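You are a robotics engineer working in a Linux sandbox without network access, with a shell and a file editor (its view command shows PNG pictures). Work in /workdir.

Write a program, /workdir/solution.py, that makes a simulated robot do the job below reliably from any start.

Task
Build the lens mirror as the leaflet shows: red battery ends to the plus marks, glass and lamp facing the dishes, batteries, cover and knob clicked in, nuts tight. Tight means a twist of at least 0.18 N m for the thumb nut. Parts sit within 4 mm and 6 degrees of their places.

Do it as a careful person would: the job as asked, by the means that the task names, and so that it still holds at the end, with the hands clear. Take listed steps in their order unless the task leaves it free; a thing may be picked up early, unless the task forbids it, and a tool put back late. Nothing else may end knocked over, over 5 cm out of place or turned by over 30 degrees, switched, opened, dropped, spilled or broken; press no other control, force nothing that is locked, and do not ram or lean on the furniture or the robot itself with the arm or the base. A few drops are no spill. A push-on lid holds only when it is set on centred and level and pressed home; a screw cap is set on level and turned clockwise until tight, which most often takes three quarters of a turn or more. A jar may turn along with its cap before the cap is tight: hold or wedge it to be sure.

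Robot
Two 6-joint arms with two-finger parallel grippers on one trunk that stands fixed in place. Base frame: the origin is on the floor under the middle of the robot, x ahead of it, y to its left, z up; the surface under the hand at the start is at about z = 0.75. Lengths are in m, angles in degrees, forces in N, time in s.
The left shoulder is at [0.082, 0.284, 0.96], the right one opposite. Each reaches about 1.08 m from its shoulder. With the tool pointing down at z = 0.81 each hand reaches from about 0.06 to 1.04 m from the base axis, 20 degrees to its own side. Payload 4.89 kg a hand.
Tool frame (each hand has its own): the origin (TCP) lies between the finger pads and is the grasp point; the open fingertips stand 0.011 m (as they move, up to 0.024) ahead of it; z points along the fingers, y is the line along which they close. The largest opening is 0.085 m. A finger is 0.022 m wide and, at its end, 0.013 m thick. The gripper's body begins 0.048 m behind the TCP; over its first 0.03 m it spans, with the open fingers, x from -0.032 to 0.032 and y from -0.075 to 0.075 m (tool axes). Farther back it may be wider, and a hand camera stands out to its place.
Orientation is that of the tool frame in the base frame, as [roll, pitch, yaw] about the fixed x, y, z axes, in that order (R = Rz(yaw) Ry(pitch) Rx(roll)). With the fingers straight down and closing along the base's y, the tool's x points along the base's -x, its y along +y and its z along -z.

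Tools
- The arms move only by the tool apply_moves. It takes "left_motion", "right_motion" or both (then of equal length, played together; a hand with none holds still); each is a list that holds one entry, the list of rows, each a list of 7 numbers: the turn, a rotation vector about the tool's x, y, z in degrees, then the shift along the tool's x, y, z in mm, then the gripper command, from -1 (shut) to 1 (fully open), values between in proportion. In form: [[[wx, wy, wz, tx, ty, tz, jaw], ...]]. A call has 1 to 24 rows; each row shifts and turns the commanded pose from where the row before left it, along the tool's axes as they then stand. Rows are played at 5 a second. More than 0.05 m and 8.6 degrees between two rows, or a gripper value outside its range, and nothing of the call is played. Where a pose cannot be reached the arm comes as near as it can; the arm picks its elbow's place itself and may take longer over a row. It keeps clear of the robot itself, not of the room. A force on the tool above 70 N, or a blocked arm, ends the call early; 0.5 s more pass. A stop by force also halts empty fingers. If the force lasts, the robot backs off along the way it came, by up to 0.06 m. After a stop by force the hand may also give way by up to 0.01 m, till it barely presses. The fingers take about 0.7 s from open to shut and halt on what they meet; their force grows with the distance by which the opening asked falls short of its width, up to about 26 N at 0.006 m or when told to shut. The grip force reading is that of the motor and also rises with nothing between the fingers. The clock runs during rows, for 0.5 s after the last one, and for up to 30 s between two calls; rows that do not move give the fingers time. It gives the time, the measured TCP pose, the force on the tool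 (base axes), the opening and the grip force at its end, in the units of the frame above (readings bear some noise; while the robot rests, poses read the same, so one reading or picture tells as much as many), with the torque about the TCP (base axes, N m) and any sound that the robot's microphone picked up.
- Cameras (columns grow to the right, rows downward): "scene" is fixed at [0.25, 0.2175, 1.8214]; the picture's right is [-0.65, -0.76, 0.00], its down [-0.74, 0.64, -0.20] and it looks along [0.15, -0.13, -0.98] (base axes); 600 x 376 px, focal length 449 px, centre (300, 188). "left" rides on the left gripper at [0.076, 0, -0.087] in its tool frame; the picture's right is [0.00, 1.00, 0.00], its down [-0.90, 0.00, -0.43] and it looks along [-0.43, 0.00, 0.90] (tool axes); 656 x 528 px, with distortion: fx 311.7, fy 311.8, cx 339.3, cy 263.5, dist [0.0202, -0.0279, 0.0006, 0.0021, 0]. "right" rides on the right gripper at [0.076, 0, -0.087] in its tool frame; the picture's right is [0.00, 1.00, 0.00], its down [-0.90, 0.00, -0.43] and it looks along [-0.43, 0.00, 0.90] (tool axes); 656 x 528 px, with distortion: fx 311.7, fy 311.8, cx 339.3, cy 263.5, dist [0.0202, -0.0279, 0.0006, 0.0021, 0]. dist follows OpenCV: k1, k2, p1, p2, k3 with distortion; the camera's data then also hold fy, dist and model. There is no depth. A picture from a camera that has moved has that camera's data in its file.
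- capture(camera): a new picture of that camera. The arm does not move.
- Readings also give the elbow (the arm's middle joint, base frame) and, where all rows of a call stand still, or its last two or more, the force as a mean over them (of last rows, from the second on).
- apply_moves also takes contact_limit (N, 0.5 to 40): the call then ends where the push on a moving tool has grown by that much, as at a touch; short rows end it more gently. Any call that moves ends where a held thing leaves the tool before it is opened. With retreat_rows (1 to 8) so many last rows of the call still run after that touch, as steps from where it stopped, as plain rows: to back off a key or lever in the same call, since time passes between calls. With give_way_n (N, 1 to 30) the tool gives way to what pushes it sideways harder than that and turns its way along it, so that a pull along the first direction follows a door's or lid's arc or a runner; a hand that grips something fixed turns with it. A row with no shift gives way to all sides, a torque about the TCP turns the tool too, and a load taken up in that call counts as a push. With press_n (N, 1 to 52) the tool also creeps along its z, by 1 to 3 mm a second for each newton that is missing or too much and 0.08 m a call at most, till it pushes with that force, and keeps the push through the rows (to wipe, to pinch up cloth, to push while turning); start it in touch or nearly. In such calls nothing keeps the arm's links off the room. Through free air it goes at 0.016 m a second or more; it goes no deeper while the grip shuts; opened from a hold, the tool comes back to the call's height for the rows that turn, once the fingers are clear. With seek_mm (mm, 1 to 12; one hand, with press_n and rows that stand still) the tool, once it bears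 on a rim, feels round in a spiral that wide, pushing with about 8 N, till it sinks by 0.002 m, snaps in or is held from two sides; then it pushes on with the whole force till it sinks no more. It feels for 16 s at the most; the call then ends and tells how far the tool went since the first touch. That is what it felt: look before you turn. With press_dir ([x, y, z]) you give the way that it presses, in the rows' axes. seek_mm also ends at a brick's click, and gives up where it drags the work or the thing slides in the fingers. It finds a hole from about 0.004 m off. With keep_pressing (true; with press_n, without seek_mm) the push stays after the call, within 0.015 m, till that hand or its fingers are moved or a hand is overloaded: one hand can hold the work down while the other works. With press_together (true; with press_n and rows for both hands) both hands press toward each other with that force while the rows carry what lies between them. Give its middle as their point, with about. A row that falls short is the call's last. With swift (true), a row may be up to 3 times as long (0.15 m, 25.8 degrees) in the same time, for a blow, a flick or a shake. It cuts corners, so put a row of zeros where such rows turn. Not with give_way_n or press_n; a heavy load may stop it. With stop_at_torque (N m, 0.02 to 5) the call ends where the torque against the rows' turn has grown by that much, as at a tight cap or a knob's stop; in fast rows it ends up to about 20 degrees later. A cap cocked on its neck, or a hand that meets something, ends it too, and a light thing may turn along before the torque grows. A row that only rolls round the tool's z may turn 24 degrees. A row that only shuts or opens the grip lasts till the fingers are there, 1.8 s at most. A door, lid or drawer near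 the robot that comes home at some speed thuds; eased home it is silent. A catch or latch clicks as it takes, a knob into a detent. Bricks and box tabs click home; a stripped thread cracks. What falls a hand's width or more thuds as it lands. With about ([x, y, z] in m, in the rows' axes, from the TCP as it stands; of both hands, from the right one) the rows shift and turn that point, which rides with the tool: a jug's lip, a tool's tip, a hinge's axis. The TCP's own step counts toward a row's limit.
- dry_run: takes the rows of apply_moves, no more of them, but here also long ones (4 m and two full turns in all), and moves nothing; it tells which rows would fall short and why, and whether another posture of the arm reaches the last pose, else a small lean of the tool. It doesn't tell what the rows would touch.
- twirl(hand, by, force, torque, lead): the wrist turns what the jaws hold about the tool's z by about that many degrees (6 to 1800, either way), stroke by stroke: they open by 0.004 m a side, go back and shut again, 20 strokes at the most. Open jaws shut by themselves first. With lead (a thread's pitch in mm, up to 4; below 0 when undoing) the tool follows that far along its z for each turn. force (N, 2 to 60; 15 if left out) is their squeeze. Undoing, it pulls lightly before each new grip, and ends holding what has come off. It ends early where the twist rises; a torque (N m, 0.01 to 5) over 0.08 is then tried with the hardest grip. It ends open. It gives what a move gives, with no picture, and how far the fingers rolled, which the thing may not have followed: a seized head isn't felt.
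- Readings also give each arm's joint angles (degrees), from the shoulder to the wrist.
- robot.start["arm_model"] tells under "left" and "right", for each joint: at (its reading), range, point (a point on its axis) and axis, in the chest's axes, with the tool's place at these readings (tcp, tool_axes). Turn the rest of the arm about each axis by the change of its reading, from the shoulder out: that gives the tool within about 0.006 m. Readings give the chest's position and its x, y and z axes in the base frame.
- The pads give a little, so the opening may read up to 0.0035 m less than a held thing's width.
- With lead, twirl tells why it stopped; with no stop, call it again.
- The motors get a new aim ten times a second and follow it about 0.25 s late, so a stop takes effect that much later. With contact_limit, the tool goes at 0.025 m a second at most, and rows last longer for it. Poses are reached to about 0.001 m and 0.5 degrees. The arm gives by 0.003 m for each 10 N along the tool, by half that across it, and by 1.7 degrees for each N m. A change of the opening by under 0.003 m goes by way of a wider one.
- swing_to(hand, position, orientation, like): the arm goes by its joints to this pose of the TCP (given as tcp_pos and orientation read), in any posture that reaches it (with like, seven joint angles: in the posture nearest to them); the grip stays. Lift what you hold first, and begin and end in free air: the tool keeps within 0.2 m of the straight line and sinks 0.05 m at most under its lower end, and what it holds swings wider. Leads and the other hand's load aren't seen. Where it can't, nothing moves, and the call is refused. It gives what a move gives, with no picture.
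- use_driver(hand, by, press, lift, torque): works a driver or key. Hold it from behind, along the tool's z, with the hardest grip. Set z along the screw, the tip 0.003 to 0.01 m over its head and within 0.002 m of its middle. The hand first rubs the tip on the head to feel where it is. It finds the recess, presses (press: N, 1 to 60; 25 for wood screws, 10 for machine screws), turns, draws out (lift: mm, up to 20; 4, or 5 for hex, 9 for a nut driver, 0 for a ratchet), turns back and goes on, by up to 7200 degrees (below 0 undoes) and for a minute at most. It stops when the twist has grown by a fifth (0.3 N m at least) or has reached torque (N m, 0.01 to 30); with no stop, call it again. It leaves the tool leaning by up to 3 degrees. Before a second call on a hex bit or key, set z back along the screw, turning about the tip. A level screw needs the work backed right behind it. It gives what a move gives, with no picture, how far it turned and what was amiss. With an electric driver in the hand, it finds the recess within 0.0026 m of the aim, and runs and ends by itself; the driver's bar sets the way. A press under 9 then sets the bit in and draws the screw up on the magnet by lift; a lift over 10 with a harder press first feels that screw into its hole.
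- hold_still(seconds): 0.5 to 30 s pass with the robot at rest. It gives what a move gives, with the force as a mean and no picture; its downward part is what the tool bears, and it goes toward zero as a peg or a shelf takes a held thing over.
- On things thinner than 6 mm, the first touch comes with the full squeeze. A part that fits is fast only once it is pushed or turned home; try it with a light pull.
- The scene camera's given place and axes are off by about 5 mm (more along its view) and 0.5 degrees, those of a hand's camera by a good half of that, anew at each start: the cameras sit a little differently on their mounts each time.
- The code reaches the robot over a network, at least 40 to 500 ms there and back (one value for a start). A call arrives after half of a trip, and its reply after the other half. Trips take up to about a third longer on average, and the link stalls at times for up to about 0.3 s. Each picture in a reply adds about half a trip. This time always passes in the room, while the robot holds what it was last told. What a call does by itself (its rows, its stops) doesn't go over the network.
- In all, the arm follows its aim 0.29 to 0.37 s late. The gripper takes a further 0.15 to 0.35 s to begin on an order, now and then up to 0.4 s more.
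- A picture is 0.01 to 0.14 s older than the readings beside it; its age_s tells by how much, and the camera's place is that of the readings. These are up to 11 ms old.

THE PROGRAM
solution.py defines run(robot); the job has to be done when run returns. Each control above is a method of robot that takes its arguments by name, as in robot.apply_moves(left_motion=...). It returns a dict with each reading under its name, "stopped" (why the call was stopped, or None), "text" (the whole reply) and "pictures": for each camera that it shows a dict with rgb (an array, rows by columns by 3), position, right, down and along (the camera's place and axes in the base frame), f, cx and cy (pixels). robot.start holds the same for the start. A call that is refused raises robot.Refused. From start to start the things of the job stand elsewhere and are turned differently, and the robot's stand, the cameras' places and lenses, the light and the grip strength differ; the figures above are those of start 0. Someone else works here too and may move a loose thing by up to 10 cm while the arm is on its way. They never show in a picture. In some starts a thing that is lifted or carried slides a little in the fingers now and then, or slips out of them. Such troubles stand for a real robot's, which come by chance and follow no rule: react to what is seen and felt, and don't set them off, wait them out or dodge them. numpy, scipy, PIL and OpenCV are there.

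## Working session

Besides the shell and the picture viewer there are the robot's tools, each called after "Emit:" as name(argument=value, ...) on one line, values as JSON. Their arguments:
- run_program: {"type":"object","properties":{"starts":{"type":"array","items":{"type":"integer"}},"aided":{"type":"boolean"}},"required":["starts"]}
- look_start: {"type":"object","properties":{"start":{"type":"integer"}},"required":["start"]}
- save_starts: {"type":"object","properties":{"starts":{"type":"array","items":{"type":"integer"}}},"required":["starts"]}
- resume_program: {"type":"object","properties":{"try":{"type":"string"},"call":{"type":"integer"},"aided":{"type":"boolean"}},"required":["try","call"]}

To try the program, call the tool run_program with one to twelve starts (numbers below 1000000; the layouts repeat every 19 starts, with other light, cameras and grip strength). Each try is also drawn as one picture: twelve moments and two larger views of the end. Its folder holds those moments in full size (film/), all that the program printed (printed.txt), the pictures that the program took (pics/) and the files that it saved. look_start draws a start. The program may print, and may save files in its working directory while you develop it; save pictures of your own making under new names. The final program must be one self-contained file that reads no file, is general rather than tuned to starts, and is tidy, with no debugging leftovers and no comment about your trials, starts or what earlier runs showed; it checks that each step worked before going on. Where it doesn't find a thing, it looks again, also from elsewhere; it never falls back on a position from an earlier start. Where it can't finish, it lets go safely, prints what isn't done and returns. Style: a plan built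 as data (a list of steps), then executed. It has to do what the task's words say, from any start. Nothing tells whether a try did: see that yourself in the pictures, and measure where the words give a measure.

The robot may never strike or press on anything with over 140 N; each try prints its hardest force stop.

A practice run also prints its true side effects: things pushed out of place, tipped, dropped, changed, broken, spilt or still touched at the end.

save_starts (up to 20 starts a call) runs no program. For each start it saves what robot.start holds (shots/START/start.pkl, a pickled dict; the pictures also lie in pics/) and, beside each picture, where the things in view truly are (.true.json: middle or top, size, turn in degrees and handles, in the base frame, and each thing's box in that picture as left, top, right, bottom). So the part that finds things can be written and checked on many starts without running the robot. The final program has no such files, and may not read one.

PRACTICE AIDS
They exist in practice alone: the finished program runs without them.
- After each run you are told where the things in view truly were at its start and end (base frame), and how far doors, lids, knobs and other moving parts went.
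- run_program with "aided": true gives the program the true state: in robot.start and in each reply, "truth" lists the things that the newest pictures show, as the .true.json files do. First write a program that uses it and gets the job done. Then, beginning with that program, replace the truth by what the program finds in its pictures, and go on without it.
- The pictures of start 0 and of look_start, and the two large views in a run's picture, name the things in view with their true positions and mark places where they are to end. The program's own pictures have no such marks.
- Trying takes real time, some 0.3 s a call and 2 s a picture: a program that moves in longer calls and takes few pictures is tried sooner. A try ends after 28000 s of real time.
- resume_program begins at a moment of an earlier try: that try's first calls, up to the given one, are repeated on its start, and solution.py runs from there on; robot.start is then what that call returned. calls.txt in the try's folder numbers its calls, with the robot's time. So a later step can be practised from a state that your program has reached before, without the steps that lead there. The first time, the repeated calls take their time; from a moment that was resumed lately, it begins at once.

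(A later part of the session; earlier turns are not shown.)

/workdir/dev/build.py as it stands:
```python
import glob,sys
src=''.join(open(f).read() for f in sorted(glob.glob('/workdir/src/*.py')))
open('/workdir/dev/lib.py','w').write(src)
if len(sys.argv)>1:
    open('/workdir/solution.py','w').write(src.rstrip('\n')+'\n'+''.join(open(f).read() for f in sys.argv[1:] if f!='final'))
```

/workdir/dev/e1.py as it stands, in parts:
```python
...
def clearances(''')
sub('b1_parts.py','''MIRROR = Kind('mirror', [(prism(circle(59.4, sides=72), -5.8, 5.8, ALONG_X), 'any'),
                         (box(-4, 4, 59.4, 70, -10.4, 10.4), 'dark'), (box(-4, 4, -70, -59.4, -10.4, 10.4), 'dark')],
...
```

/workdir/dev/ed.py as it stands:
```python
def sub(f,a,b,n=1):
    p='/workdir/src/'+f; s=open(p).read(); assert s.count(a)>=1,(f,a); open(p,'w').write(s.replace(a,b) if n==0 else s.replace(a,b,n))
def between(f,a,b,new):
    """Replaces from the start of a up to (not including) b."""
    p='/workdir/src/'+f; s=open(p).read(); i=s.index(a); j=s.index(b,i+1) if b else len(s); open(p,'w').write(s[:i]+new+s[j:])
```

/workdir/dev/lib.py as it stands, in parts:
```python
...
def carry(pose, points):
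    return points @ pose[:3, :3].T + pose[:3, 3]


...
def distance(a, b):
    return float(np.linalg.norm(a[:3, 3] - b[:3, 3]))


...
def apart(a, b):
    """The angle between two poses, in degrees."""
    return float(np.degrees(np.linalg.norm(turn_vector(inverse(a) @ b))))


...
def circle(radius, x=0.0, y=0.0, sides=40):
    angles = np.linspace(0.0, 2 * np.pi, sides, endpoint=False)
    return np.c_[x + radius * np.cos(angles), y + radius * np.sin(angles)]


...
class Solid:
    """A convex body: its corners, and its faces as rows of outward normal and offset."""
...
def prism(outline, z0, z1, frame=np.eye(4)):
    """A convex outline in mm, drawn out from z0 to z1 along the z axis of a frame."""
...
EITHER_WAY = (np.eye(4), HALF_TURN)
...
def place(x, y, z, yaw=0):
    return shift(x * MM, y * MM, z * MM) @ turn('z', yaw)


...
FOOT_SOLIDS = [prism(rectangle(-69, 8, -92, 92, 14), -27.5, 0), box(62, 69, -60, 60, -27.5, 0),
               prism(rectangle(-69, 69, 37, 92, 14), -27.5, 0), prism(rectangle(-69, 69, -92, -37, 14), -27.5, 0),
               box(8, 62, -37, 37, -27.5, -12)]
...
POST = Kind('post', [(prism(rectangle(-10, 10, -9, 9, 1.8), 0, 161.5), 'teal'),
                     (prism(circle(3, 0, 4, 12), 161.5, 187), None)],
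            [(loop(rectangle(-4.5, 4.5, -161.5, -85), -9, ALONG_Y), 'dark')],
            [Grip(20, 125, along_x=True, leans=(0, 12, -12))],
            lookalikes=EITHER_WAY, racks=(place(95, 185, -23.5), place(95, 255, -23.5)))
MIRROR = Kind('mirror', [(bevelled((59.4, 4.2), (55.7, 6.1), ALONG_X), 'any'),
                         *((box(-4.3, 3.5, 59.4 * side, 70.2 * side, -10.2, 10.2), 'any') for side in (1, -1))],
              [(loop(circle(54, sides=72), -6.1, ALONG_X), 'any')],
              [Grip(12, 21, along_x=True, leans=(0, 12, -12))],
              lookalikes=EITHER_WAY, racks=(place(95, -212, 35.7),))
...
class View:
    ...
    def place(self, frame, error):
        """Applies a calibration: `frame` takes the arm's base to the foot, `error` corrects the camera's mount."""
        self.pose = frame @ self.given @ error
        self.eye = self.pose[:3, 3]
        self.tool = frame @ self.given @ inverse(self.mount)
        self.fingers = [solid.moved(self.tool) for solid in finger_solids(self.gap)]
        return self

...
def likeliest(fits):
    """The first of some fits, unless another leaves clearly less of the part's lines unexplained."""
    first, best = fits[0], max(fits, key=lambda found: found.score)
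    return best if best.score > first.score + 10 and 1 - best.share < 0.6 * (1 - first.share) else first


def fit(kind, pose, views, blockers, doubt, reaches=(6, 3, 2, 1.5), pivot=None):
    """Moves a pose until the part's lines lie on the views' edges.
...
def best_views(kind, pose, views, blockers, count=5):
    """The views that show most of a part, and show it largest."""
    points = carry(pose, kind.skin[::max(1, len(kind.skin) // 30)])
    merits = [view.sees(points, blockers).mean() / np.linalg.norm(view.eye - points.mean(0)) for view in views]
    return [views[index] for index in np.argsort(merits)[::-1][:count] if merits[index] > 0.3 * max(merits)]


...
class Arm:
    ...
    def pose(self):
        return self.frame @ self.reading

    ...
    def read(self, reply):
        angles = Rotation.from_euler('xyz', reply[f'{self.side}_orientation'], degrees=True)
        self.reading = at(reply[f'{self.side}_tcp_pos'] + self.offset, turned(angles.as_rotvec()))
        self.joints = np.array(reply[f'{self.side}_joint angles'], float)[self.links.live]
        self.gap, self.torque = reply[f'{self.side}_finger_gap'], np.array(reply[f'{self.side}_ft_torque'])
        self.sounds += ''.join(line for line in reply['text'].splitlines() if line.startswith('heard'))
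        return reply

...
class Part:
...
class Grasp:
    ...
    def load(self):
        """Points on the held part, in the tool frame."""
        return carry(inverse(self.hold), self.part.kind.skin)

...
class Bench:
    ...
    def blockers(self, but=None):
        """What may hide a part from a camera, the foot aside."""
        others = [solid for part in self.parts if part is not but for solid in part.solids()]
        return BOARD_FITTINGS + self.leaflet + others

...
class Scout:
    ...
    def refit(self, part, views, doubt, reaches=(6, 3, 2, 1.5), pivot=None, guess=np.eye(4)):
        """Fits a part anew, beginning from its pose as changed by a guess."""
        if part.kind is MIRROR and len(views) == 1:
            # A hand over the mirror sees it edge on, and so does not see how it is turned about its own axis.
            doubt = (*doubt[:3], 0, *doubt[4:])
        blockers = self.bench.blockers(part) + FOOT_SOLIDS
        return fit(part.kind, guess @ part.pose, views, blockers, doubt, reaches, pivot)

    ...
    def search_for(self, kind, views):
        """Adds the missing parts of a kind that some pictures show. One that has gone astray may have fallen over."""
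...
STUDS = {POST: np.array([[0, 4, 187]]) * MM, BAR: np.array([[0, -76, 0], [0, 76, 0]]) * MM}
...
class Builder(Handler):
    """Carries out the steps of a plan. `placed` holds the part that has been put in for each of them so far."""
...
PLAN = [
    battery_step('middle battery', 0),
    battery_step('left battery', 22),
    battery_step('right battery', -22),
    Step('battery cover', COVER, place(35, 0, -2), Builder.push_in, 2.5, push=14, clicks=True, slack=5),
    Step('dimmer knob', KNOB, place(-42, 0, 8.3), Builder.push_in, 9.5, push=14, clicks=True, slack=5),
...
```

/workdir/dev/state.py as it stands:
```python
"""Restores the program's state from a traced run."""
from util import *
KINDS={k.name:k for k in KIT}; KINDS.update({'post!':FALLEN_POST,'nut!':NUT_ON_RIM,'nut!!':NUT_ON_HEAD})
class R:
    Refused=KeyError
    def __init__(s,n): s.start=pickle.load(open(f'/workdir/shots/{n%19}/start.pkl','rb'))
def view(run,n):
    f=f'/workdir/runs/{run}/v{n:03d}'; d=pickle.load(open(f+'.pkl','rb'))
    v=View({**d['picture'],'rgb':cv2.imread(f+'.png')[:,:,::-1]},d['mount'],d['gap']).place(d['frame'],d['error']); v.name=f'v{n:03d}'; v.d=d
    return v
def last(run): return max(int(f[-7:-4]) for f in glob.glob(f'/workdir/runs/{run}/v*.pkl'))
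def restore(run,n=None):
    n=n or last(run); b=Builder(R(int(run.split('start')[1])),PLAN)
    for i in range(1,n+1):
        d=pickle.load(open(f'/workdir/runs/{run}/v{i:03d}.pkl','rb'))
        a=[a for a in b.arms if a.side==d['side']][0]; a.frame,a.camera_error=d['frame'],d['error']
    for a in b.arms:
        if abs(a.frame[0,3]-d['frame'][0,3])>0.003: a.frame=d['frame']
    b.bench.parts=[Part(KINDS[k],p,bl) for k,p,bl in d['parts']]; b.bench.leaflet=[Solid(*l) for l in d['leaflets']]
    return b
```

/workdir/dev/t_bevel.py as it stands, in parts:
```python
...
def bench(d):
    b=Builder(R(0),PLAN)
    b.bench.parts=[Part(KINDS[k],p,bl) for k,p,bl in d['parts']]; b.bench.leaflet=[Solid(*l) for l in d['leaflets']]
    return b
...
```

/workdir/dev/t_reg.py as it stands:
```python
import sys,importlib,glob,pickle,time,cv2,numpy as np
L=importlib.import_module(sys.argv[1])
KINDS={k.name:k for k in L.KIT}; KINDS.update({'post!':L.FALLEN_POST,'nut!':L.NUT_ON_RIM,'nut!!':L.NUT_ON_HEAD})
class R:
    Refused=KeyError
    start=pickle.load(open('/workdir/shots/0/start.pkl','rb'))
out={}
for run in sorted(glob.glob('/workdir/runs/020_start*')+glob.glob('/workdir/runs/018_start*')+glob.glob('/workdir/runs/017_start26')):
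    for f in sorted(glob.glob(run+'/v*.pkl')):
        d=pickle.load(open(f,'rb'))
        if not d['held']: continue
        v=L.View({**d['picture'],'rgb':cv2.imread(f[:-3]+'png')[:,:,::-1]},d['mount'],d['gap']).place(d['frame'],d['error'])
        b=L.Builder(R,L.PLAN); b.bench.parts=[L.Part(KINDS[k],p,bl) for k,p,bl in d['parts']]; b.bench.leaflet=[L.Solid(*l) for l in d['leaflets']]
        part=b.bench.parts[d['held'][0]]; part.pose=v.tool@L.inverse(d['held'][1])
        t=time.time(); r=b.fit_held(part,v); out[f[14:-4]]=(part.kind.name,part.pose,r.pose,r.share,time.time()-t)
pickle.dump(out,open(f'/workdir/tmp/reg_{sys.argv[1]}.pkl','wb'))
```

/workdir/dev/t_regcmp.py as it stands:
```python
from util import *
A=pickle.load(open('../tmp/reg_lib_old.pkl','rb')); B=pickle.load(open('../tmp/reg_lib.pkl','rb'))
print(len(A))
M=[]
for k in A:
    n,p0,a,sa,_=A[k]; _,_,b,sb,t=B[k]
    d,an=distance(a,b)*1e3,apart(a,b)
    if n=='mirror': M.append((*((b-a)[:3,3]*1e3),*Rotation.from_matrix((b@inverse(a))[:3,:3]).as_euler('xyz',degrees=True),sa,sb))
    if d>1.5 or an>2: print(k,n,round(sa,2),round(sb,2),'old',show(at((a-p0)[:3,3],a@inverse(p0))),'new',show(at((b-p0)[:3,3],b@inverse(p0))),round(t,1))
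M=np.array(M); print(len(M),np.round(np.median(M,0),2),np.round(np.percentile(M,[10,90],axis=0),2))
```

```bash
cd /workdir/dev; cat trace.py; grep -n -i "post" ../runs/020_start44/trace.txt | head -60
```

```text
# ===== development trace (not part of the final program) =====
import pickle as _pk, time as _time, traceback as _tb
_LOG = open('trace.txt', 'w'); _N = {'pic': 0, 'call': 0, 'clock': 0, 'step': 'start'}; _B = {}
_NAMES = {'battery': 'battery', 'cover': 'battery cover', 'knob': 'dimmer knob', 'blue dish': 'lens dish', 'green dish': 'lens dish',
          'post': 'grooved post', 'mirror': 'round mirror', 'lamp bar': 'lamp bar', 'nut': 'thumb nut'}
def _log(*a):
    print(f"[{_N['call']} {_N['clock']:.0f}]", *a, file=_LOG); _LOG.flush()
def _kn(k): return k.name + '!' * bool(k.righted) + '!' * (k is NUT_ON_HEAD)
def _show(p):
    return f"{np.round(p[:3,3]*1e3,1).tolist()} {np.round(Rotation.from_matrix(p[:3,:3]).as_euler('xyz',degrees=True),1).tolist()}".replace(', ', ',')
def _true(part):
    T = _N.get('truth') or []; f = _N.get('foot')
    c = part.kind.corners(); m = carry(part.pose, (c.min(0) + c.max(0)) / 2)
    T = [t for t in T if t['name'] == _NAMES[part.kind.name]]
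    if not T or f is None: return ''
    t = min(T, key=lambda t: np.linalg.norm(np.array(t['centre']) - f - m))
    return f"est-true {np.round((m - np.array(t['centre']) + f) * 1e3, 1).tolist()} tilt {t['tilt']} yaw {t['yaw']}"
class _Proxy:
    def __init__(s, r): s.r = r; s.start = r.start; s.Refused = r.Refused
    def __getattr__(s, name):
        def call(**kw):
            _N['call'] += 1
            r = getattr(s.r, name)(**kw)
            if r.get('truth'):
                _N['truth'] = r['truth']
                for t in r['truth']:
                    if t['name'] == 'mirror foot' and 'foot' not in _N: _N['foot'] = np.array(t['centre']) + [0.0004, 0.0004, 0.0085]
            if name == 'capture':
                _N['pic'] += 1; _N['reply'] = r; return r
            if name == 'dry_run':
                if 'fall short' in r['text']: _log('   DRY', r['text'][:160])
                return r
            _N['clock'] = r.get('clock', 0)
            side = kw.get('hand') or [k for k in kw if k.endswith('_motion')][0][:-7]
            keep = [l.replace("the force on the tool changed by as much as was asked; the commanded pose now lies on the row's line, as far along as the tool got", 'TOUCH')[:170]
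                    for l in r['text'].split('\n') if not l.startswith(('left_', 'right_', 'chest', 'clock')) and 'joints allow' not in l]
            opts = {k: v for k, v in kw.items() if not k.endswith('_motion') and k != 'press_dir'}
            arm = [a for a in _B['b'].arms if a.side == side][0]
            z = carry(arm.frame, np.array(r[side + '_tcp_pos']) + arm.offset)
            _log('   .', side[0], name[:5], len(kw.get(side + '_motion', [[]])[0]), opts or '', np.round(z * 1e3, 1).tolist(), r[side + '_orientation'], 'f', r[side + '_ft_force'], 'tz', r[side + '_ft_torque'][2], *(['top', round(_N.pop('top'))] if 'top' in _N else []), 'gap', r[side + '_finger_gap'], keep or '')
            if name == 'twirl' and 'keys' not in _N: _N['keys'] = 1; _log({k: v for k, v in r.items() if not k.startswith(('left_', 'right_', 'chest', 'text', 'truth'))})
            return r
        return call
def _wrap(cls, name, after=None, before=None):
    f = getattr(cls, name)
    def g(self, *a, **k):
        if before: before(self, *a, **k)
        t = _time.process_time(); r = f(self, *a, **k)
        if after: after(self, r, _time.process_time() - t, *a, **k)
        return r
    setattr(cls, name, g)
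def _captured(arm, view, dt):
    b = _B['b']; n = f"v{_N['pic']:03d}"; view.name = n
    g = b.grasp
    _pk.dump(dict(picture={k: v for k, v in _N['reply']['pictures'][arm.side].items() if k != 'rgb'}, side=arm.side, gap=arm.gap, mount=arm.mount, frame=arm.frame, error=arm.camera_error, step=_N['step'],
                  truth=_N['reply'].get('truth'), foot=_N.get('foot'), parts=[(_kn(p.kind), p.pose, p.built) for p in b.bench.parts], leaflets=[(l.corners, l.faces) for l in b.bench.leaflet],
                  held=g and (b.bench.parts.index(g.part), g.hold)), open(n + '.pkl', 'wb'))
    cv2.imwrite(n + '.png', view.pixels[:, :, ::-1]); _log('   pic', n, arm.side, 'drift', round(distance(view.tool, arm.pose) * 1e3, 2))
_wrap(Arm, 'capture', _captured)
_wrap(Builder, '__init__', before=lambda b, r, p: _B.update(b=b))
_wrap(Builder, 'carry_out', before=lambda b, s: (_N.update(step=s.name), _log('STEP', s.name)))
_wrap(Builder, 'get_bearings', lambda b, r, dt: [_log('CAL', a.side, _show(inverse(a.frame)), _show(a.camera_error)) for a in b.arms] + [_log('LEAF', [(np.round(l.low, 3).tolist(), np.round(l.high, 3).tolist()) for l in b.bench.leaflet])])
_wrap(Builder, 'take_stock', lambda b, r, dt, v: [_log('STOCK', round(dt), len(b.bench.parts))] + [_log('    ', _kn(p.kind), _show(p.pose), _true(p)) for p in b.bench.parts if not p.built])
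_wrap(Builder, 'approach', lambda b, r, dt, k, s: _log(' GRASP', r[0].arm.side, r[1], 'part', _show(r[0].part.pose), 'hold', _show(r[0].hold), r[0].opening, round(dt, 1)))
_wrap(Builder, 'refit', lambda b, r, dt, p, v, d, *a, **k: (len(a) > 2 or np.abs(k.get('guess', np.eye(4)) - np.eye(4)).max() > 0) or _log('  FIT', p.kind.name, [x.name for x in v], d[0], r.seen.tolist(), r.matched.tolist(), round(r.share, 2), _show(r.pose), 'moved', _show(at((r.pose - p.pose)[:3, 3], r.pose @ inverse(p.pose))), _true(Part(p.kind, r.pose))))
_wrap(Builder, 'fit_held', lambda b, r, dt, p, v: _log('  HELD', round(r.share, 2), r.seen, _show(r.pose), round(dt, 1), _true(Part(p.kind, r.pose))))
_wrap(Builder, 'measure_hold', lambda b, r, dt: _log('  HOLD', 'slid', round(r * 1e3, 1), _show(b.grasp.hold), 'frame', _show(inverse(b.grasp.arm.frame))))
_wrap(Arm, 'wring', lambda a, r, dt, *x: _log(' WRUNG', round(r, 3)))
_wrap(Builder, 'find_for', lambda b, r, dt, k: _log(' placed', [s.name for s in b.placed if s.kind is k]))
_wrap(Builder, 'review', before=lambda b: _log('STEP review'))
_wrap(Builder, 'pick_up', lambda b, r, dt, g: _log(' LIFTED', g.part.kind.name))
_wrap(Builder, 'height_over', lambda b, r, dt, s: _log('  height', round(r * 1e3, 2)))
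_wrap(Builder, 'recover', before=lambda b: 'NoneType: None' in _tb.format_exc() or _log('TROUBLE', _tb.format_exc().strip().split('\n')[-1]))
def _glide(arm, poses, *a, **k):
    g = _B['b'].grasp
    if g and len(poses) > 6: _N['top'] = max(g.part.kind.corners(p @ inverse(g.hold))[:, 2].min() for p in poses) * 1e3
_wrap(Arm, 'glide', before=_glide)
_run = run
def run(robot):
    try: _run(_Proxy(robot))
    except BaseException:
        _log(_tb.format_exc()); raise
    finally: _log('END', 'pics', _N['pic'], 'cpu', round(_time.process_time()))
45:[64 90]      post [95.0,184.8,-24.1] [-0.1,-0.1,1.4] 
46:[64 90]      post [94.7,254.9,-24.5] [-0.1,0.1,0.4] 
199:[189 362]   FIT post ['v030', 'v031', 'v032'] 2 [27, 29, 0] [21, 26, 0] 0.84 [94.7,185.2,-24.1] [-0.1,-0.2,1.4] moved [-0.3,0.4,-0.0] [0.0,-0.1,-0.0] 
200:[189 362]   FIT post ['v030', 'v031', 'v032'] 2 [0, 0, 0] [0, 0, 0] 0.0 [94.7,254.9,-24.5] [-0.1,0.1,0.4] moved [0.0,0.0,0.0] [-0.0,0.0,0.0] 
210:[189 362]      post [95.0,184.8,-24.1] [-0.1,-0.1,1.4] 
211:[189 362]      post [94.7,254.9,-24.5] [-0.1,0.1,0.4] 
515:[427 800] STEP right post
522:[432 810]   FIT post ['v063'] 2 [165] [141] 0.85 [94.3,255.6,-24.7] [-0.0,-0.0,-0.3] moved [-0.4,0.7,-0.2] [0.1,-0.1,-0.7] 
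534:[443 828]  LIFTED post
538:[447 837]   FIT post ['v064'] 1.5 [201] [160] 0.8 [-3.4,-71.7,16.3] [-0.3,-0.2,179.8] moved [-0.1,1.0,-0.0] [0.3,0.2,-0.2] 
547:[453 845]   FIT post ['v065'] 1.5 [201] [156] 0.78 [-4.6,-71.6,2.7] [-0.2,0.0,-179.7] moved [-0.0,0.7,-0.1] [0.3,0.0,-0.0] 
563:[463 874]   FIT post ['v066'] 1.5 [199] [145] 0.73 [-4.1,-76.4,3.4] [1.5,-0.1,179.7] moved [-0.1,-3.7,0.1] [-1.4,0.1,-0.0] 
571:[468 881]   FIT post ['v067'] 1.5 [201] [147] 0.73 [-3.7,-70.5,3.0] [-0.6,0.1,179.9] moved [0.1,1.4,-0.1] [0.3,-0.1,-0.0] 
578:[472 886]   FIT post ['v068'] 1.5 [182] [152] 0.84 [-4.0,-73.6,2.9] [0.4,0.0,179.9] moved [0.0,-0.6,0.0] [-0.2,0.0,-0.0] 
597:[486 913]   FIT post ['v069', 'v070'] 0.3 [112, 75] [106, 64] 0.91 [-3.7,-71.3,-20.0] [-0.1,-0.1,-179.9] moved [0.0,-0.0,-0.0] [-0.1,0.1,0.2] 
598:[486 913] STEP left post
599:[486 913]  placed ['right post']
604:[490 919]   FIT post ['v071'] 2 [102] [96] 0.94 [94.6,184.6,-24.4] [-0.4,0.0,0.5] moved [-0.3,-0.2,-0.3] [-0.3,0.1,-0.9] 
616:[501 937]  LIFTED post
619:[504 940]   FIT post ['v072'] 1.5 [97] [80] 0.82 [-3.1,71.6,19.1] [0.3,0.2,0.1] moved [0.1,1.8,-0.1] [0.7,-0.1,-0.0] 
624:[507 943]   FIT post ['v073'] 1.5 [91] [79] 0.87 [-3.6,72.7,18.0] [0.1,-0.1,0.2] moved [-0.0,0.0,0.0] [-0.0,-0.0,0.0] 
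630:[510 947]   FIT post ['v074'] 1.5 [92] [81] 0.88 [-3.5,73.1,3.1] [0.6,0.0,-0.3] moved [-0.1,1.5,0.0] [0.6,0.0,-0.0] 
638:[515 954]   FIT post ['v075'] 1.5 [93] [83] 0.89 [-4.2,70.8,3.4] [-0.3,0.1,0.1] moved [0.1,-1.3,0.0] [-0.5,-0.0,0.0] 
660:[532 981]   FIT post ['v076', 'v077'] 0.3 [54, 95] [42, 72] 0.77 [-4.4,70.9,-21.6] [-0.6,0.1,0.5] moved [0.0,0.1,2.3] [-0.2,0.0,0.4] 
661:[532 981]   FIT post ['v076', 'v077'] 0.3 [114, 97] [110, 82] 0.91 [-3.8,-71.3,-20.1] [-0.1,0.1,-179.4] moved [-0.1,0.0,-0.0] [0.0,-0.2,0.5] 
717:[577 1069]   FIT post ['v081', 'v082'] 0.3 [53, 79] [41, 60] 0.77 [-3.8,-71.3,-20.2] [-0.4,0.2,-179.8] moved [-0.0,-0.0,-0.1] [0.3,-0.0,-0.4] 
718:[577 1069]   FIT post ['v081', 'v082'] 0.3 [80, 77] [61, 59] 0.76 [-4.4,71.0,-20.5] [-0.5,0.1,0.6] moved [0.0,0.1,1.2] [0.2,0.0,0.1] 
```

```bash
cd /workdir/dev; python build.py; cat > t_postfit.py <<'E'
from state import *
import re,sys
var=sys.argv[1]; POST.body[1]=(POST.body[1][0],None if var=='none' else var)
out={'pick':[], 'insp':[]}
for run in sorted(glob.glob('/workdir/runs/020_start*')+glob.glob('/workdir/runs/018_start*')):
    run=run[14:]; seen=set()
    for l in open(f'/workdir/runs/{run}/trace.txt'):
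        m=re.search(r"FIT post \[(.*?)\] (\S+) ",l)
        if not m or m[2] not in('2','0.3') or m[1] in seen: continue
        ns=[int(x) for x in re.findall(r'v(\d+)',m[1])]
        if len(ns)>2: continue
        seen.add(m[1])
        V=[view(run,n) for n in ns]; d=V[-1].d
        b=Builder(R(0),PLAN); b.bench.parts=[Part(KINDS[k],p,bl) for k,p,bl in d['parts']]; b.bench.leaflet=[Solid(*l) for l in d['leaflets']]
        for p in b.bench.parts:
            if p.kind is not POST: continue
            if len(ns)==1 and not p.built:
                f=b.refit(p,V,(2,2,1,3,3,3))
                if f.seen.sum()>40: out['pick'].append((f.share,*((f.pose-p.pose)[:3,3]*1e3),apart(f.pose,p.pose),f.pose[2,3]*1e3))
            elif len(ns)==2 and p.built:
                fs=[b.refit(p,V,(0.3,0.3,2,2,2,2),guess=place(0,0,h)) for h in (0,-6,6)]
                f=likeliest(fs)
                top=carry(f.pose,STUDS[POST])[0]*1e3
                out['insp'].append((f.share,top[0]+4,abs(top[1])-76,f.pose[2,3]*1e3+20,f is not fs[0]))
np.set_printoptions(suppress=True,linewidth=200)
for k,v in out.items():
    print(var,k,len(v)); print(np.round(np.percentile(np.array(v,float),[0,2,10,50,90,98,100],axis=0),2))
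E
(python t_postfit.py none > ../tmp/a.txt 2>&1 & python t_postfit.py any > ../tmp/b.txt 2>&1; wait); cat ../tmp/a.txt ../tmp/b.txt
```

```text
none pick 74
[[  0.71  -1.82  -1.62  -0.81   0.11 -28.34]
 [  0.72  -1.16  -1.21  -0.74   0.18 -26.83]
 [  0.75  -0.46  -0.77  -0.61   0.26 -24.73]
 [  0.88  -0.03  -0.07  -0.33   0.53 -24.37]
 [  0.94   0.29   0.67   0.06   0.94 -23.97]
 [  0.95   0.46   1.13   0.19   2.05 -23.68]
 [  0.97   0.91   1.33   0.53   2.1  -23.36]]
none insp 210
[[ 0.59 -4.15 -9.09 -1.65  0.  ]
 [ 0.69 -1.22 -2.35 -1.56  0.  ]
 [ 0.74 -0.66 -0.77 -0.88  0.  ]
 [ 0.84  0.2   0.18 -0.44  0.  ]
 [ 0.96  1.1   0.96 -0.12  0.  ]
 [ 0.99  3.27  1.31  0.14  0.  ]
 [ 1.    5.68  1.73  0.34  0.  ]]
any pick 74
[[  0.7   -1.73  -1.83  -0.94   0.11 -28.37]
 [  0.74  -1.13  -1.36  -0.83   0.15 -26.95]
 [  0.76  -0.53  -0.75  -0.68   0.29 -24.86]
 [  0.83  -0.12  -0.06  -0.41   0.55 -24.46]
 [  0.88   0.4    0.86   0.05   0.99 -24.  ]
 [  0.9    0.56   1.24   0.18   2.07 -23.68]
 [  0.91   0.99   1.57   0.52   2.38 -23.49]]
any insp 210
[[  0.58  -5.49 -10.63  -1.85   0.  ]
 [  0.68  -1.21  -1.94  -1.56   0.  ]
 [  0.72  -0.67  -0.84  -1.21   0.  ]
 [  0.82   0.2    0.26  -0.58   0.  ]
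 [  0.92   0.91   0.96  -0.2    0.  ]
 [  0.95   3.03   1.44  -0.01   0.  ]
 [  0.99   5.87   1.84   0.45   0.  ]]
```

```bash
cd /workdir/dev; python - <<'E'
from ed import *
sub('b1_parts.py',"(prism(circle(3, 0, 4, 12), 161.5, 187), None)]","(prism(circle(3, 0, 4, 12), 161.5, 187), 'any')]")
E
python build.py; cat > t_stock2.py <<'E'
from state import *
import lib
for run in sys.argv[1:]:
    n=int([l for l in open(f'/workdir/runs/{run}/trace.txt').read().split('STOCK')[0].split('\n') if 'pic v' in l][-1].split('pic v')[1][:3])
    b=restore(run,n+1); old=b.bench.parts; V=[view(run,i) for i in range(1,n+1)]
    C={}
    for i in range(n+1,last(run)+1):
        d=pickle.load(open(f'/workdir/runs/{run}/v{i:03d}.pkl','rb')); C.setdefault(d['side'],(d['frame'],d['error']))
    for v in V: v.place(*C[v.d['side']])
    b.bench.parts=[]; line=run
    for kind in (POST,MIRROR):
        b.search_for(kind,V)
    for p in b.bench.parts:
        o=min([o for o in old if o.kind is p.kind],key=lambda o:distance(o.pose,p.pose))
        vs=best_views(p.kind,p.pose,V,b.bench.blockers(p)+FOOT_SOLIDS)
        s=[fit(p.kind,p.pose@w,vs,b.bench.blockers(p)+FOOT_SOLIDS,(4,4,3,3,3,3),(4,2.5,1.5)).share for w in EITHER_WAY]
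        line+=f' | {p.kind.name} d {distance(o.pose,p.pose)*1e3:.1f} a {apart(o.pose,p.pose):.1f} sh {s[0]:.2f}/{s[1]:.2f}'
    print(line,flush=True)
E
(python t_stock2.py $(ls ../runs | grep 020_) $(ls ../runs | grep 017_ | head -6) > ../tmp/a.txt 2>&1 & python t_stock2.py $(ls ../runs | grep 018_) $(ls ../runs | grep 017_ | tail -6) > ../tmp/b.txt 2>&1; wait); cat ../tmp/a.txt ../tmp/b.txt
```

```text
020_start43 | post d 0.3 a 0.1 sh 0.86/0.59 | post d 0.2 a 0.2 sh 0.83/0.60 | mirror d 0.9 a 0.6 sh 0.65/0.56
020_start44 | post d 0.2 a 0.3 sh 0.86/0.63 | post d 0.1 a 0.3 sh 0.83/0.57 | mirror d 0.6 a 0.7 sh 0.73/0.63
020_start45 | post d 0.2 a 0.2 sh 0.86/0.63 | post d 0.3 a 0.2 sh 0.83/0.63 | mirror d 0.3 a 0.7 sh 0.73/0.61
020_start46 | post d 0.2 a 0.1 sh 0.82/0.57 | post d 0.1 a 0.1 sh 0.85/0.60 | mirror d 0.8 a 0.5 sh 0.73/0.59
020_start47 | post d 0.3 a 0.2 sh 0.87/0.62 | post d 0.3 a 0.2 sh 0.81/0.57 | mirror d 1.2 a 0.4 sh 0.76/0.65
020_start48 | post d 0.2 a 0.2 sh 0.84/0.62 | post d 0.3 a 0.1 sh 0.80/0.58 | mirror d 1.1 a 0.9 sh 0.76/0.63
020_start49 | post d 0.3 a 0.1 sh 0.86/0.61 | post d 0.1 a 0.0 sh 0.83/0.61 | mirror d 0.8 a 0.8 sh 0.77/0.63
020_start50 | post d 0.1 a 0.0 sh 0.87/0.68 | post d 0.2 a 0.1 sh 0.79/0.52 | mirror d 0.9 a 0.8 sh 0.79/0.65
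020_start51 | post d 0.3 a 0.2 sh 0.86/0.61 | post d 0.3 a 0.1 sh 0.77/0.60 | mirror d 1.0 a 0.8 sh 0.72/0.65
020_start52 | post d 0.2 a 0.0 sh 0.88/0.69 | post d 0.1 a 0.5 sh 0.85/0.50 | mirror d 0.3 a 0.6 sh 0.73/0.61
020_start53 | post d 0.3 a 0.1 sh 0.88/0.61 | post d 0.1 a 0.2 sh 0.84/0.61 | mirror d 0.4 a 0.5 sh 0.79/0.64
020_start54 | post d 0.2 a 0.2 sh 0.82/0.64 | post d 0.1 a 0.1 sh 0.84/0.62 | mirror d 0.4 a 0.5 sh 0.72/0.61
017_start19 | post d 0.3 a 0.1 sh 0.87/0.60 | post d 0.1 a 0.1 sh 0.82/0.60 | mirror d 1.5 a 1.6 sh 0.73/0.65
017_start20 | post d 0.3 a 0.1 sh 0.83/0.60 | post d 0.2 a 0.2 sh 0.84/0.60 | mirror d 0.4 a 0.8 sh 0.70/0.56
017_start21 | post d 0.2 a 0.1 sh 0.85/0.62 | post d 0.2 a 0.2 sh 0.83/0.61 | mirror d 0.9 a 0.9 sh 0.70/0.64
017_start22 | post d 0.3 a 0.3 sh 0.80/0.56 | post d 0.1 a 0.1 sh 0.83/0.62 | mirror d 0.7 a 1.3 sh 0.74/0.64
017_start23 | post d 0.1 a 0.3 sh 0.86/0.63 | post d 0.1 a 0.1 sh 0.82/0.60 | mirror d 1.3 a 0.3 sh 0.73/0.64
017_start24 | post d 0.4 a 0.1 sh 0.84/0.58 | post d 0.1 a 0.2 sh 0.85/0.60 | mirror d 0.4 a 0.3 sh 0.69/0.58
018_start31 | post d 1.1 a 0.4 sh 0.85/0.66 | post d 0.2 a 0.1 sh 0.85/0.51 | mirror d 1.1 a 0.7 sh 0.79/0.68
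018_start32 | post d 0.2 a 0.2 sh 0.85/0.62 | post d 0.3 a 0.1 sh 0.81/0.59 | mirror d 1.3 a 0.6 sh 0.72/0.63
018_start33 | post d 0.2 a 0.7 sh 0.83/0.61 | post d 0.1 a 0.1 sh 0.83/0.51 | mirror d 0.8 a 0.1 sh 0.77/0.64
018_start34 | post d 0.4 a 0.2 sh 0.86/0.56 | post d 0.1 a 0.1 sh 0.80/0.64 | mirror d 0.6 a 0.6 sh 0.67/0.59
018_start35 | post d 0.1 a 0.1 sh 0.84/0.65 | post d 0.2 a 0.2 sh 0.84/0.64 | mirror d 1.1 a 0.7 sh 0.70/0.57
018_start36 | post d 0.2 a 0.4 sh 0.87/0.67 | post d 0.3 a 0.2 sh 0.79/0.53 | mirror d 1.5 a 0.9 sh 0.77/0.63
018_start37 | post d 0.2 a 0.2 sh 0.85/0.64 | post d 0.1 a 0.1 sh 0.84/0.58 | mirror d 0.7 a 0.2 sh 0.74/0.64
018_start38 | post d 0.2 a 0.1 sh 0.87/0.63 | post d 0.1 a 0.2 sh 0.86/0.62 | mirror d 1.2 a 0.4 sh 0.71/0.62
018_start39 | post d 0.2 a 0.1 sh 0.84/0.61 | post d 0.1 a 0.2 sh 0.84/0.61 | mirror d 0.7 a 1.0 sh 0.70/0.63
018_start40 | post d 0.1 a 0.1 sh 0.84/0.62 | post d 0.1 a 0.1 sh 0.83/0.58 | mirror d 0.6 a 0.6 sh 0.74/0.66
018_start41 | post d 0.3 a 0.1 sh 0.86/0.63 | post d 0.1 a 0.1 sh 0.83/0.63 | mirror d 1.1 a 0.7 sh 0.69/0.59
018_start42 | post d 0.4 a 0.1 sh 0.86/0.62 | post d 0.3 a 0.2 sh 0.81/0.61 | mirror d 1.6 a 0.3 sh 0.74/0.64
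017_start25 | post d 0.2 a 0.4 sh 0.84/0.58 | post d 0.2 a 0.1 sh 0.87/0.66 | mirror d 0.4 a 0.4 sh 0.73/0.67
017_start26 | post d 0.3 a 0.1 sh 0.89/0.64 | post d 0.3 a 0.3 sh 0.86/0.64 | mirror d 1.0 a 0.5 sh 0.76/0.60
017_start27 | post d 0.3 a 0.1 sh 0.83/0.60 | post d 0.1 a 0.1 sh 0.85/0.59 | mirror d 1.1 a 0.8 sh 0.72/0.60
017_start28 | post d 0.1 a 0.1 sh 0.83/0.57 | post d 0.2 a 0.3 sh 0.84/0.59 | mirror d 1.1 a 0.3 sh 0.71/0.65
017_start29 | post d 0.2 a 0.1 sh 0.89/0.60 | post d 0.2 a 0.3 sh 0.80/0.59 | mirror d 0.7 a 0.4 sh 0.78/0.69
017_start30 | post d 0.2 a 0.1 sh 0.85/0.57 | post d 0.2 a 0.1 sh 0.81/0.58 | mirror d 1.0 a 0.5 sh 0.75/0.64
```

```bash
cd /workdir/dev; head -5 util.py; sed 's/^import lib$/import lib\nMIRROR.body[:]=[(prism(circle(59.4, sides=72), -5.8, 5.8, ALONG_X), "any"),(box(-4, 4, 59.4, 70, -10.4, 10.4), "dark"), (box(-4, 4, -70, -59.4, -10.4, 10.4), "dark")]; MIRROR.marks[:]=[(loop(circle(54, sides=72), -5.8, ALONG_X), "any")]/; s/for kind in (POST,MIRROR)/for kind in (MIRROR,)/' t_stock2.py > t_stock3.py; (python t_stock3.py $(ls ../runs | grep 020_)  > ../tmp/a.txt 2>&1 & python t_stock3.py $(ls ../runs | grep 018_)  > ../tmp/b.txt 2>&1; wait); cat ../tmp/a.txt ../tmp/b.txt; grep -h "     mirror" ../runs/020_start*/trace.txt | awk '{print $NF, $(NF-1)}' | sort | uniq | head -30
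```

```text
import pickle,glob,os,time,sys
from lib import *
np.set_printoptions(suppress=True,linewidth=200)
MOUNT=shift(0.076, 0, -0.087) @ turn('y', -25.5) @ turn('z', 90)
def loadview(f,cal=None):
020_start43 | mirror d 0.0 a 0.0 sh 0.62/0.54
020_start44 | mirror d 0.0 a 0.0 sh 0.73/0.58
020_start45 | mirror d 0.0 a 0.0 sh 0.73/0.60
020_start46 | mirror d 0.0 a 0.0 sh 0.64/0.53
020_start47 | mirror d 0.0 a 0.0 sh 0.69/0.56
020_start48 | mirror d 0.0 a 0.0 sh 0.68/0.54
020_start49 | mirror d 0.0 a 0.0 sh 0.67/0.58
020_start50 | mirror d 0.0 a 0.0 sh 0.68/0.57
020_start51 | mirror d 0.0 a 0.0 sh 0.64/0.53
020_start52 | mirror d 0.0 a 0.0 sh 0.70/0.57
020_start53 | mirror d 0.0 a 0.0 sh 0.66/0.55
020_start54 | mirror d 0.0 a 0.0 sh 0.63/0.56
018_start31 | mirror d 0.0 a 0.0 sh 0.71/0.58
018_start32 | mirror d 0.0 a 0.0 sh 0.69/0.56
018_start33 | mirror d 0.0 a 0.0 sh 0.76/0.60
018_start34 | mirror d 0.0 a 0.0 sh 0.55/0.54
018_start35 | mirror d 0.0 a 0.0 sh 0.62/0.52
018_start36 | mirror d 0.0 a 0.0 sh 0.72/0.53
018_start37 | mirror d 0.0 a 0.0 sh 0.65/0.54
018_start38 | mirror d 0.0 a 0.0 sh 0.65/0.54
018_start39 | mirror d 0.0 a 0.0 sh 0.63/0.51
018_start40 | mirror d 0.0 a 0.0 sh 0.64/0.54
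018_start41 | mirror d 0.0 a 0.0 sh 0.64/0.49
018_start42 | mirror d 0.0 a 0.0 sh 0.69/0.54
[-0.0,0.4,0.2] [94.9,-212.1,35.5]
[-0.1,-0.5,-0.1] [95.3,-212.1,35.1]
[-0.3,-1.2,0.3] [95.4,-212.0,35.1]
[-22.8,19.6,89.9] [-8.2,106.2,21.2]
[0.0,-0.2,0.0] [95.3,-212.3,35.6]
[0.1,0.4,0.1] [94.9,-212.2,35.3]
[0.2,-0.4,0.0] [95.6,-212.3,35.2]
[0.2,0.7,0.1] [95.0,-212.2,35.3]
[0.3,-0.0,-0.0] [95.0,-212.4,35.6]
[0.3,0.3,-0.1] [94.9,-212.1,34.1]
[0.4,0.1,-0.2] [95.0,-212.1,34.4]
[0.8,0.1,-0.1] [93.8,-211.5,35.1]
[0.9,0.1,-0.1] [94.8,-211.9,35.0]
[1.0,-0.0,-0.0] [94.5,-212.2,34.8]
[1.0,0.5,0.1] [94.8,-211.8,34.6]
[1.1,0.4,-0.0] [94.7,-212.1,35.1]
[1.1,0.8,0.2] [94.9,-212.0,34.8]
[19.9,11.7,89.9] [-25.5,-413.0,28.8]
[28.4,19.2,0.2] [-92.4,80.9,27.3]
[35.0,11.9,89.8] [37.0,-413.2,27.2]
[39.4,-6.2,0.1] [-129.6,-261.9,29.2]
[41.3,-14.6,-176.1] [-73.0,496.9,21.0]
```

```bash
cd /workdir/dev; cp lib.py lib_b.py; sed -i 's/1 - best.share < 0.6 \* (1 - first.share)/1 - best.share < 0.8 * (1 - first.share)/' lib_b.py; ls -la ../tmp/reg_*; time (python t_reg.py lib & python t_reg.py lib_b; wait); sed -e "s/reg_lib_old/reg_libX/; s/reg_lib.pkl/reg_lib_b.pkl/; s/reg_libX/reg_lib/" t_regcmp.py > t_regcmp2.py; python t_regcmp2.py; echo; python t_regcmp.py
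```

```text
-rw-r--r-- 1 agent agent 293062 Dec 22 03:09 ../tmp/reg_lib.pkl
-rw-r--r-- 1 agent agent 293062 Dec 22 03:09 ../tmp/reg_lib_old.pkl
718
018_start32/v065 post 0.77 0.84 old [ 0.1  1.2 -0.3] [ 0.8 -0.   0. ] new [ 0.1  0.8 -2.6] [ 1.4 -0.  -0. ] 0.7
018_start36/v063 mirror 0.78 0.85 old [-0.   0.1  0.2] [ 0.1 -0.   0.4] new [ 0. -0.  2.] [ 0.5 -0.   0.4] 0.6
018_start39/v081 mirror 0.79 0.85 old [-0.1  0.6 -0.2] [ 0.7 -0.   0.1] new [-0.   0.4 -0.3] [ 6.6 -0.   0.1] 0.6
018_start39/v082 mirror 0.78 0.85 old [-0.1 -0.  -0.1] [-0.1  0.   0.1] new [-0.1 -0.4  0.1] [ 5.3 -0.   0.2] 0.6
018_start41/v060 post 0.77 0.82 old [-0.7  2.5 -0.2] [ 1.1  0.3 -0. ] new [-0.6  2.1 -1.9] [1.6 0.3 0. ] 0.7
018_start42/v055 post 0.74 0.84 old [-0.5  2.  -0.1] [ 0.9  0.3 -0.4] new [-0.5 -0.3 -9.8] [-0.   0.3 -0.4] 0.8
018_start42/v060 post 0.79 0.87 old [-0.2  1.6  0. ] [ 0.9  0.  -0.4] new [-0.1  0.8 -8.3] [ 0.5  0.  -0.4] 0.8
018_start42/v062 post 0.73 0.82 old [ 0.2  2.2 -0.1] [ 1.  -0.1 -0.4] new [ 0.4 -0.5 -8.7] [-0.  -0.2 -0.3] 0.8
018_start42/v063 post 0.73 0.83 old [-0.1  0.9 -0.1] [ 0.4 -0.  -0.5] new [ 0.2 -1.3 -9. ] [-0.2 -0.1 -0.4] 0.8
020_start43/v070 mirror 0.71 0.77 old [-0.2  0.1  0. ] [-0.   0.   0.2] new [-0.2 -1.8  1.5] [-0.7  0.   0.1] 0.8
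020_start44/v064 post 0.76 0.84 old [-0.1  1.  -0.1] [ 0.3  0.1 -0.7] new [-0.1  0.2 -2.9] [-0.2  0.1 -0.5] 0.8
020_start44/v065 post 0.76 0.84 old [ 0.1  0.8 -0.1] [ 0.4 -0.1 -0.7] new [ 0.1  0.9 -3.4] [ 0.4 -0.1 -0.6] 0.8
020_start44/v066 post 0.74 0.83 old [ 0.1 -3.5  0.2] [-1.4 -0.1 -0.7] new [ 0.  -5.6 -2.8] [-2.5 -0.1 -0.6] 0.9
020_start44/v072 post 0.76 0.85 old [ 0.   1.8 -0.2] [ 0.7  0.  -0. ] new [ 0.   1.  -3.3] [ 0.7  0.  -0. ] 0.9
020_start48/v069 post 0.79 0.85 old [-0.6  0.2 -0.2] [0.3 0.2 0. ] new [-0.7 -0.1 -1.8] [0.9 0.3 0.1] 0.7
020_start48/v074 mirror 0.8 0.84 old [-0.2  0.2  0.2] [-0.   0.   0.2] new [  0.3   1.1 -12.7] [-2.   0.   0.2] 0.8
020_start49/v064 post 0.61 0.76 old [-0.   1.  -0.1] [ 0.4  0.1 -0.1] new [ 0.1 -0.1 -4.4] [ 0.6  0.  -0.1] 0.7
020_start50/v069 mirror 0.75 0.85 old [-0.1 -0.4  0. ] [-1.   0.   0.1] new [-0.2 -0.8  2. ] [ 1.5 -0.   0.2] 0.8
020_start51/v070 post 0.75 0.82 old [ 0.1  0.4 -0.1] [-0.3 -0.2 -0.2] new [ 0.2  0.9 -2.1] [-0.6 -0.2 -0.1] 0.7
020_start51/v071 post 0.74 0.81 old [-0.  -0.1 -0.1] [-0.3 -0.  -0.1] new [ 0.   0.4 -2.1] [-0.7 -0.  -0. ] 0.8
56 [0.   0.   0.   0.   0.   0.   0.82 0.84] [[-0.03 -0.36  0.    0.   -0.    0.    0.75  0.77]
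 [ 0.    0.    0.72  1.66  0.    0.06  0.89  0.9 ]]

718
017_start26/v073 post 0.84 0.79 old [ -0.3  32.5 -14.9] [12.6  0.1 -0.1] new [ -0.3  33.5 -17.8] [12.1  0.1  0. ] 5.9
018_start34/v065 mirror 0.82 0.87 old [ -0.3  -0.4 -19.2] [-1.6  0.   0.4] new [ -0.3  -0.8 -19.1] [ 1.4 -0.   0.6] 0.7
018_start38/v066 mirror 0.77 0.85 old [-0.1 -0.5  0.2] [-1.2  0.   0.1] new [-0.1 -0.4  0.2] [ 1.2 -0.   0.1] 0.7
018_start39/v080 mirror 0.79 0.87 old [-0.  -0.6 -5. ] [-5.7  0.   0.1] new [-0.1 -0.3 -5.3] [ 1.2 -0.   0.3] 0.7
018_start41/v065 mirror 0.73 0.87 old [-0.  -0.4  0.2] [-0.9  0.   0.2] new [  0.5  -0.5 -11.8] [-2.8  0.   0.5] 0.7
018_start42/v055 post 0.9 0.74 old [-0.6 -0.1 -8.8] [-0.2  0.3 -0.2] new [-0.5  2.  -0.1] [ 0.9  0.3 -0.4] 0.8
018_start42/v058 post 0.85 0.88 old [-0.2  0.4 -0.1] [ 0.2  0.1 -0.1] new [-0.1 -0.4 -9.7] [ 0.1 -0.  -0.5] 0.8
018_start42/v059 post 0.84 0.88 old [ 0.4  0.9 -0.1] [ 0.4 -0.2 -0. ] new [ 0.5  0.4 -8.7] [ 0.3 -0.3 -0.4] 0.8
018_start42/v060 post 0.92 0.79 old [-0.1 -0.6 -7.5] [-0.3  0.  -0. ] new [-0.2  1.6  0. ] [ 0.9  0.  -0.4] 0.8
020_start43/v044 knob 0.75 0.79 old [-0.1  0.4  0. ] [-5.  -2.9  0.1] new [ 1.1 -1.5 -1.6] [-13.8  -7.8   1. ] 0.3
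020_start43/v069 mirror 0.68 0.81 old [-0.2  0.6  0.3] [ 0.  -0.   0.1] new [  0.    0.5 -12.3] [-1.2  0.   0. ] 0.7
020_start44/v049 knob 0.75 1.0 old [ 0.3  0.5 -0.7] [ 3.5 -3.5 -0.1] new [ 0.5  0.7 -0.7] [ 5.8 -5.8 -0.2] 0.3
020_start44/v066 post 0.87 0.74 old [-0.  -5.4 -1.3] [-3.1 -0.1 -0. ] new [ 0.1 -3.5  0.2] [-1.4 -0.1 -0.7] 0.9
020_start44/v072 post 0.93 0.76 old [ 0.1 -0.7 -9.5] [-0.7 -0.1  0. ] new [ 0.   1.8 -0.2] [ 0.7  0.  -0. ] 0.9
020_start47/v061 post 0.92 0.8 old [ 0.1  0.7 -7.5] [ 0.3 -0.1 -0. ] new [ 0.1 -0.5 -0. ] [-0.5 -0.1 -0. ] 0.7
020_start47/v071 mirror 0.84 0.77 old [-0.5 -1.8  1.8] [-2.8 -0.   0.1] new [-0.4 -0.3  0.4] [0.1 0.  0.1] 0.7
020_start48/v070 post 0.84 0.88 old [ 0.   0.5 -0.1] [ 0.2 -0.  -0. ] new [ 0.1  0.2 -2.1] [ 0.9 -0.   0. ] 0.7
020_start49/v064 post 0.86 0.61 old [ 0.1  0.1 -3.3] [ 0.2 -0.  -0.1] new [-0.   1.  -0.1] [ 0.4  0.1 -0.1] 0.6
020_start50/v068 mirror 0.68 0.81 old [-0.2 -1.2  0.1] [-1.2 -0.   0. ] new [-0.3 -1.8  2. ] [ 0.5 -0.   0.1] 0.9
020_start51/v076 post 0.81 0.78 old [ 0.1 -0.  -0. ] [ 0. -0.  0.] new [-0.1 -2.3  9.8] [-2.1  0.1 -0.1] 6.0
020_start51/v080 mirror 0.25 0.73 old [-0.2  0.3 -0. ] [ 0.2 -0.   0.7] new [ -0.  -36.8 -25. ] [-37.7   0.1   3.4] 6.2
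020_start51/v081 mirror 0.26 0.73 old [-0.2  0.2 -0. ] [ 0.2 -0.   0.7] new [ -0.4 -37.  -25.6] [-37.7   0.4   3.4] 5.6
56 [-0.03 -0.55 -0.04  0.47 -0.    0.09  0.78  0.82] [[-0.11 -1.03 -0.44 -1.05 -0.01 -0.    0.69  0.75]
 [ 0.09  0.11  0.2   1.71  0.    0.22  0.84  0.89]]
real	4m21.157s
user	8m28.598s
sys	0m2.105s
```

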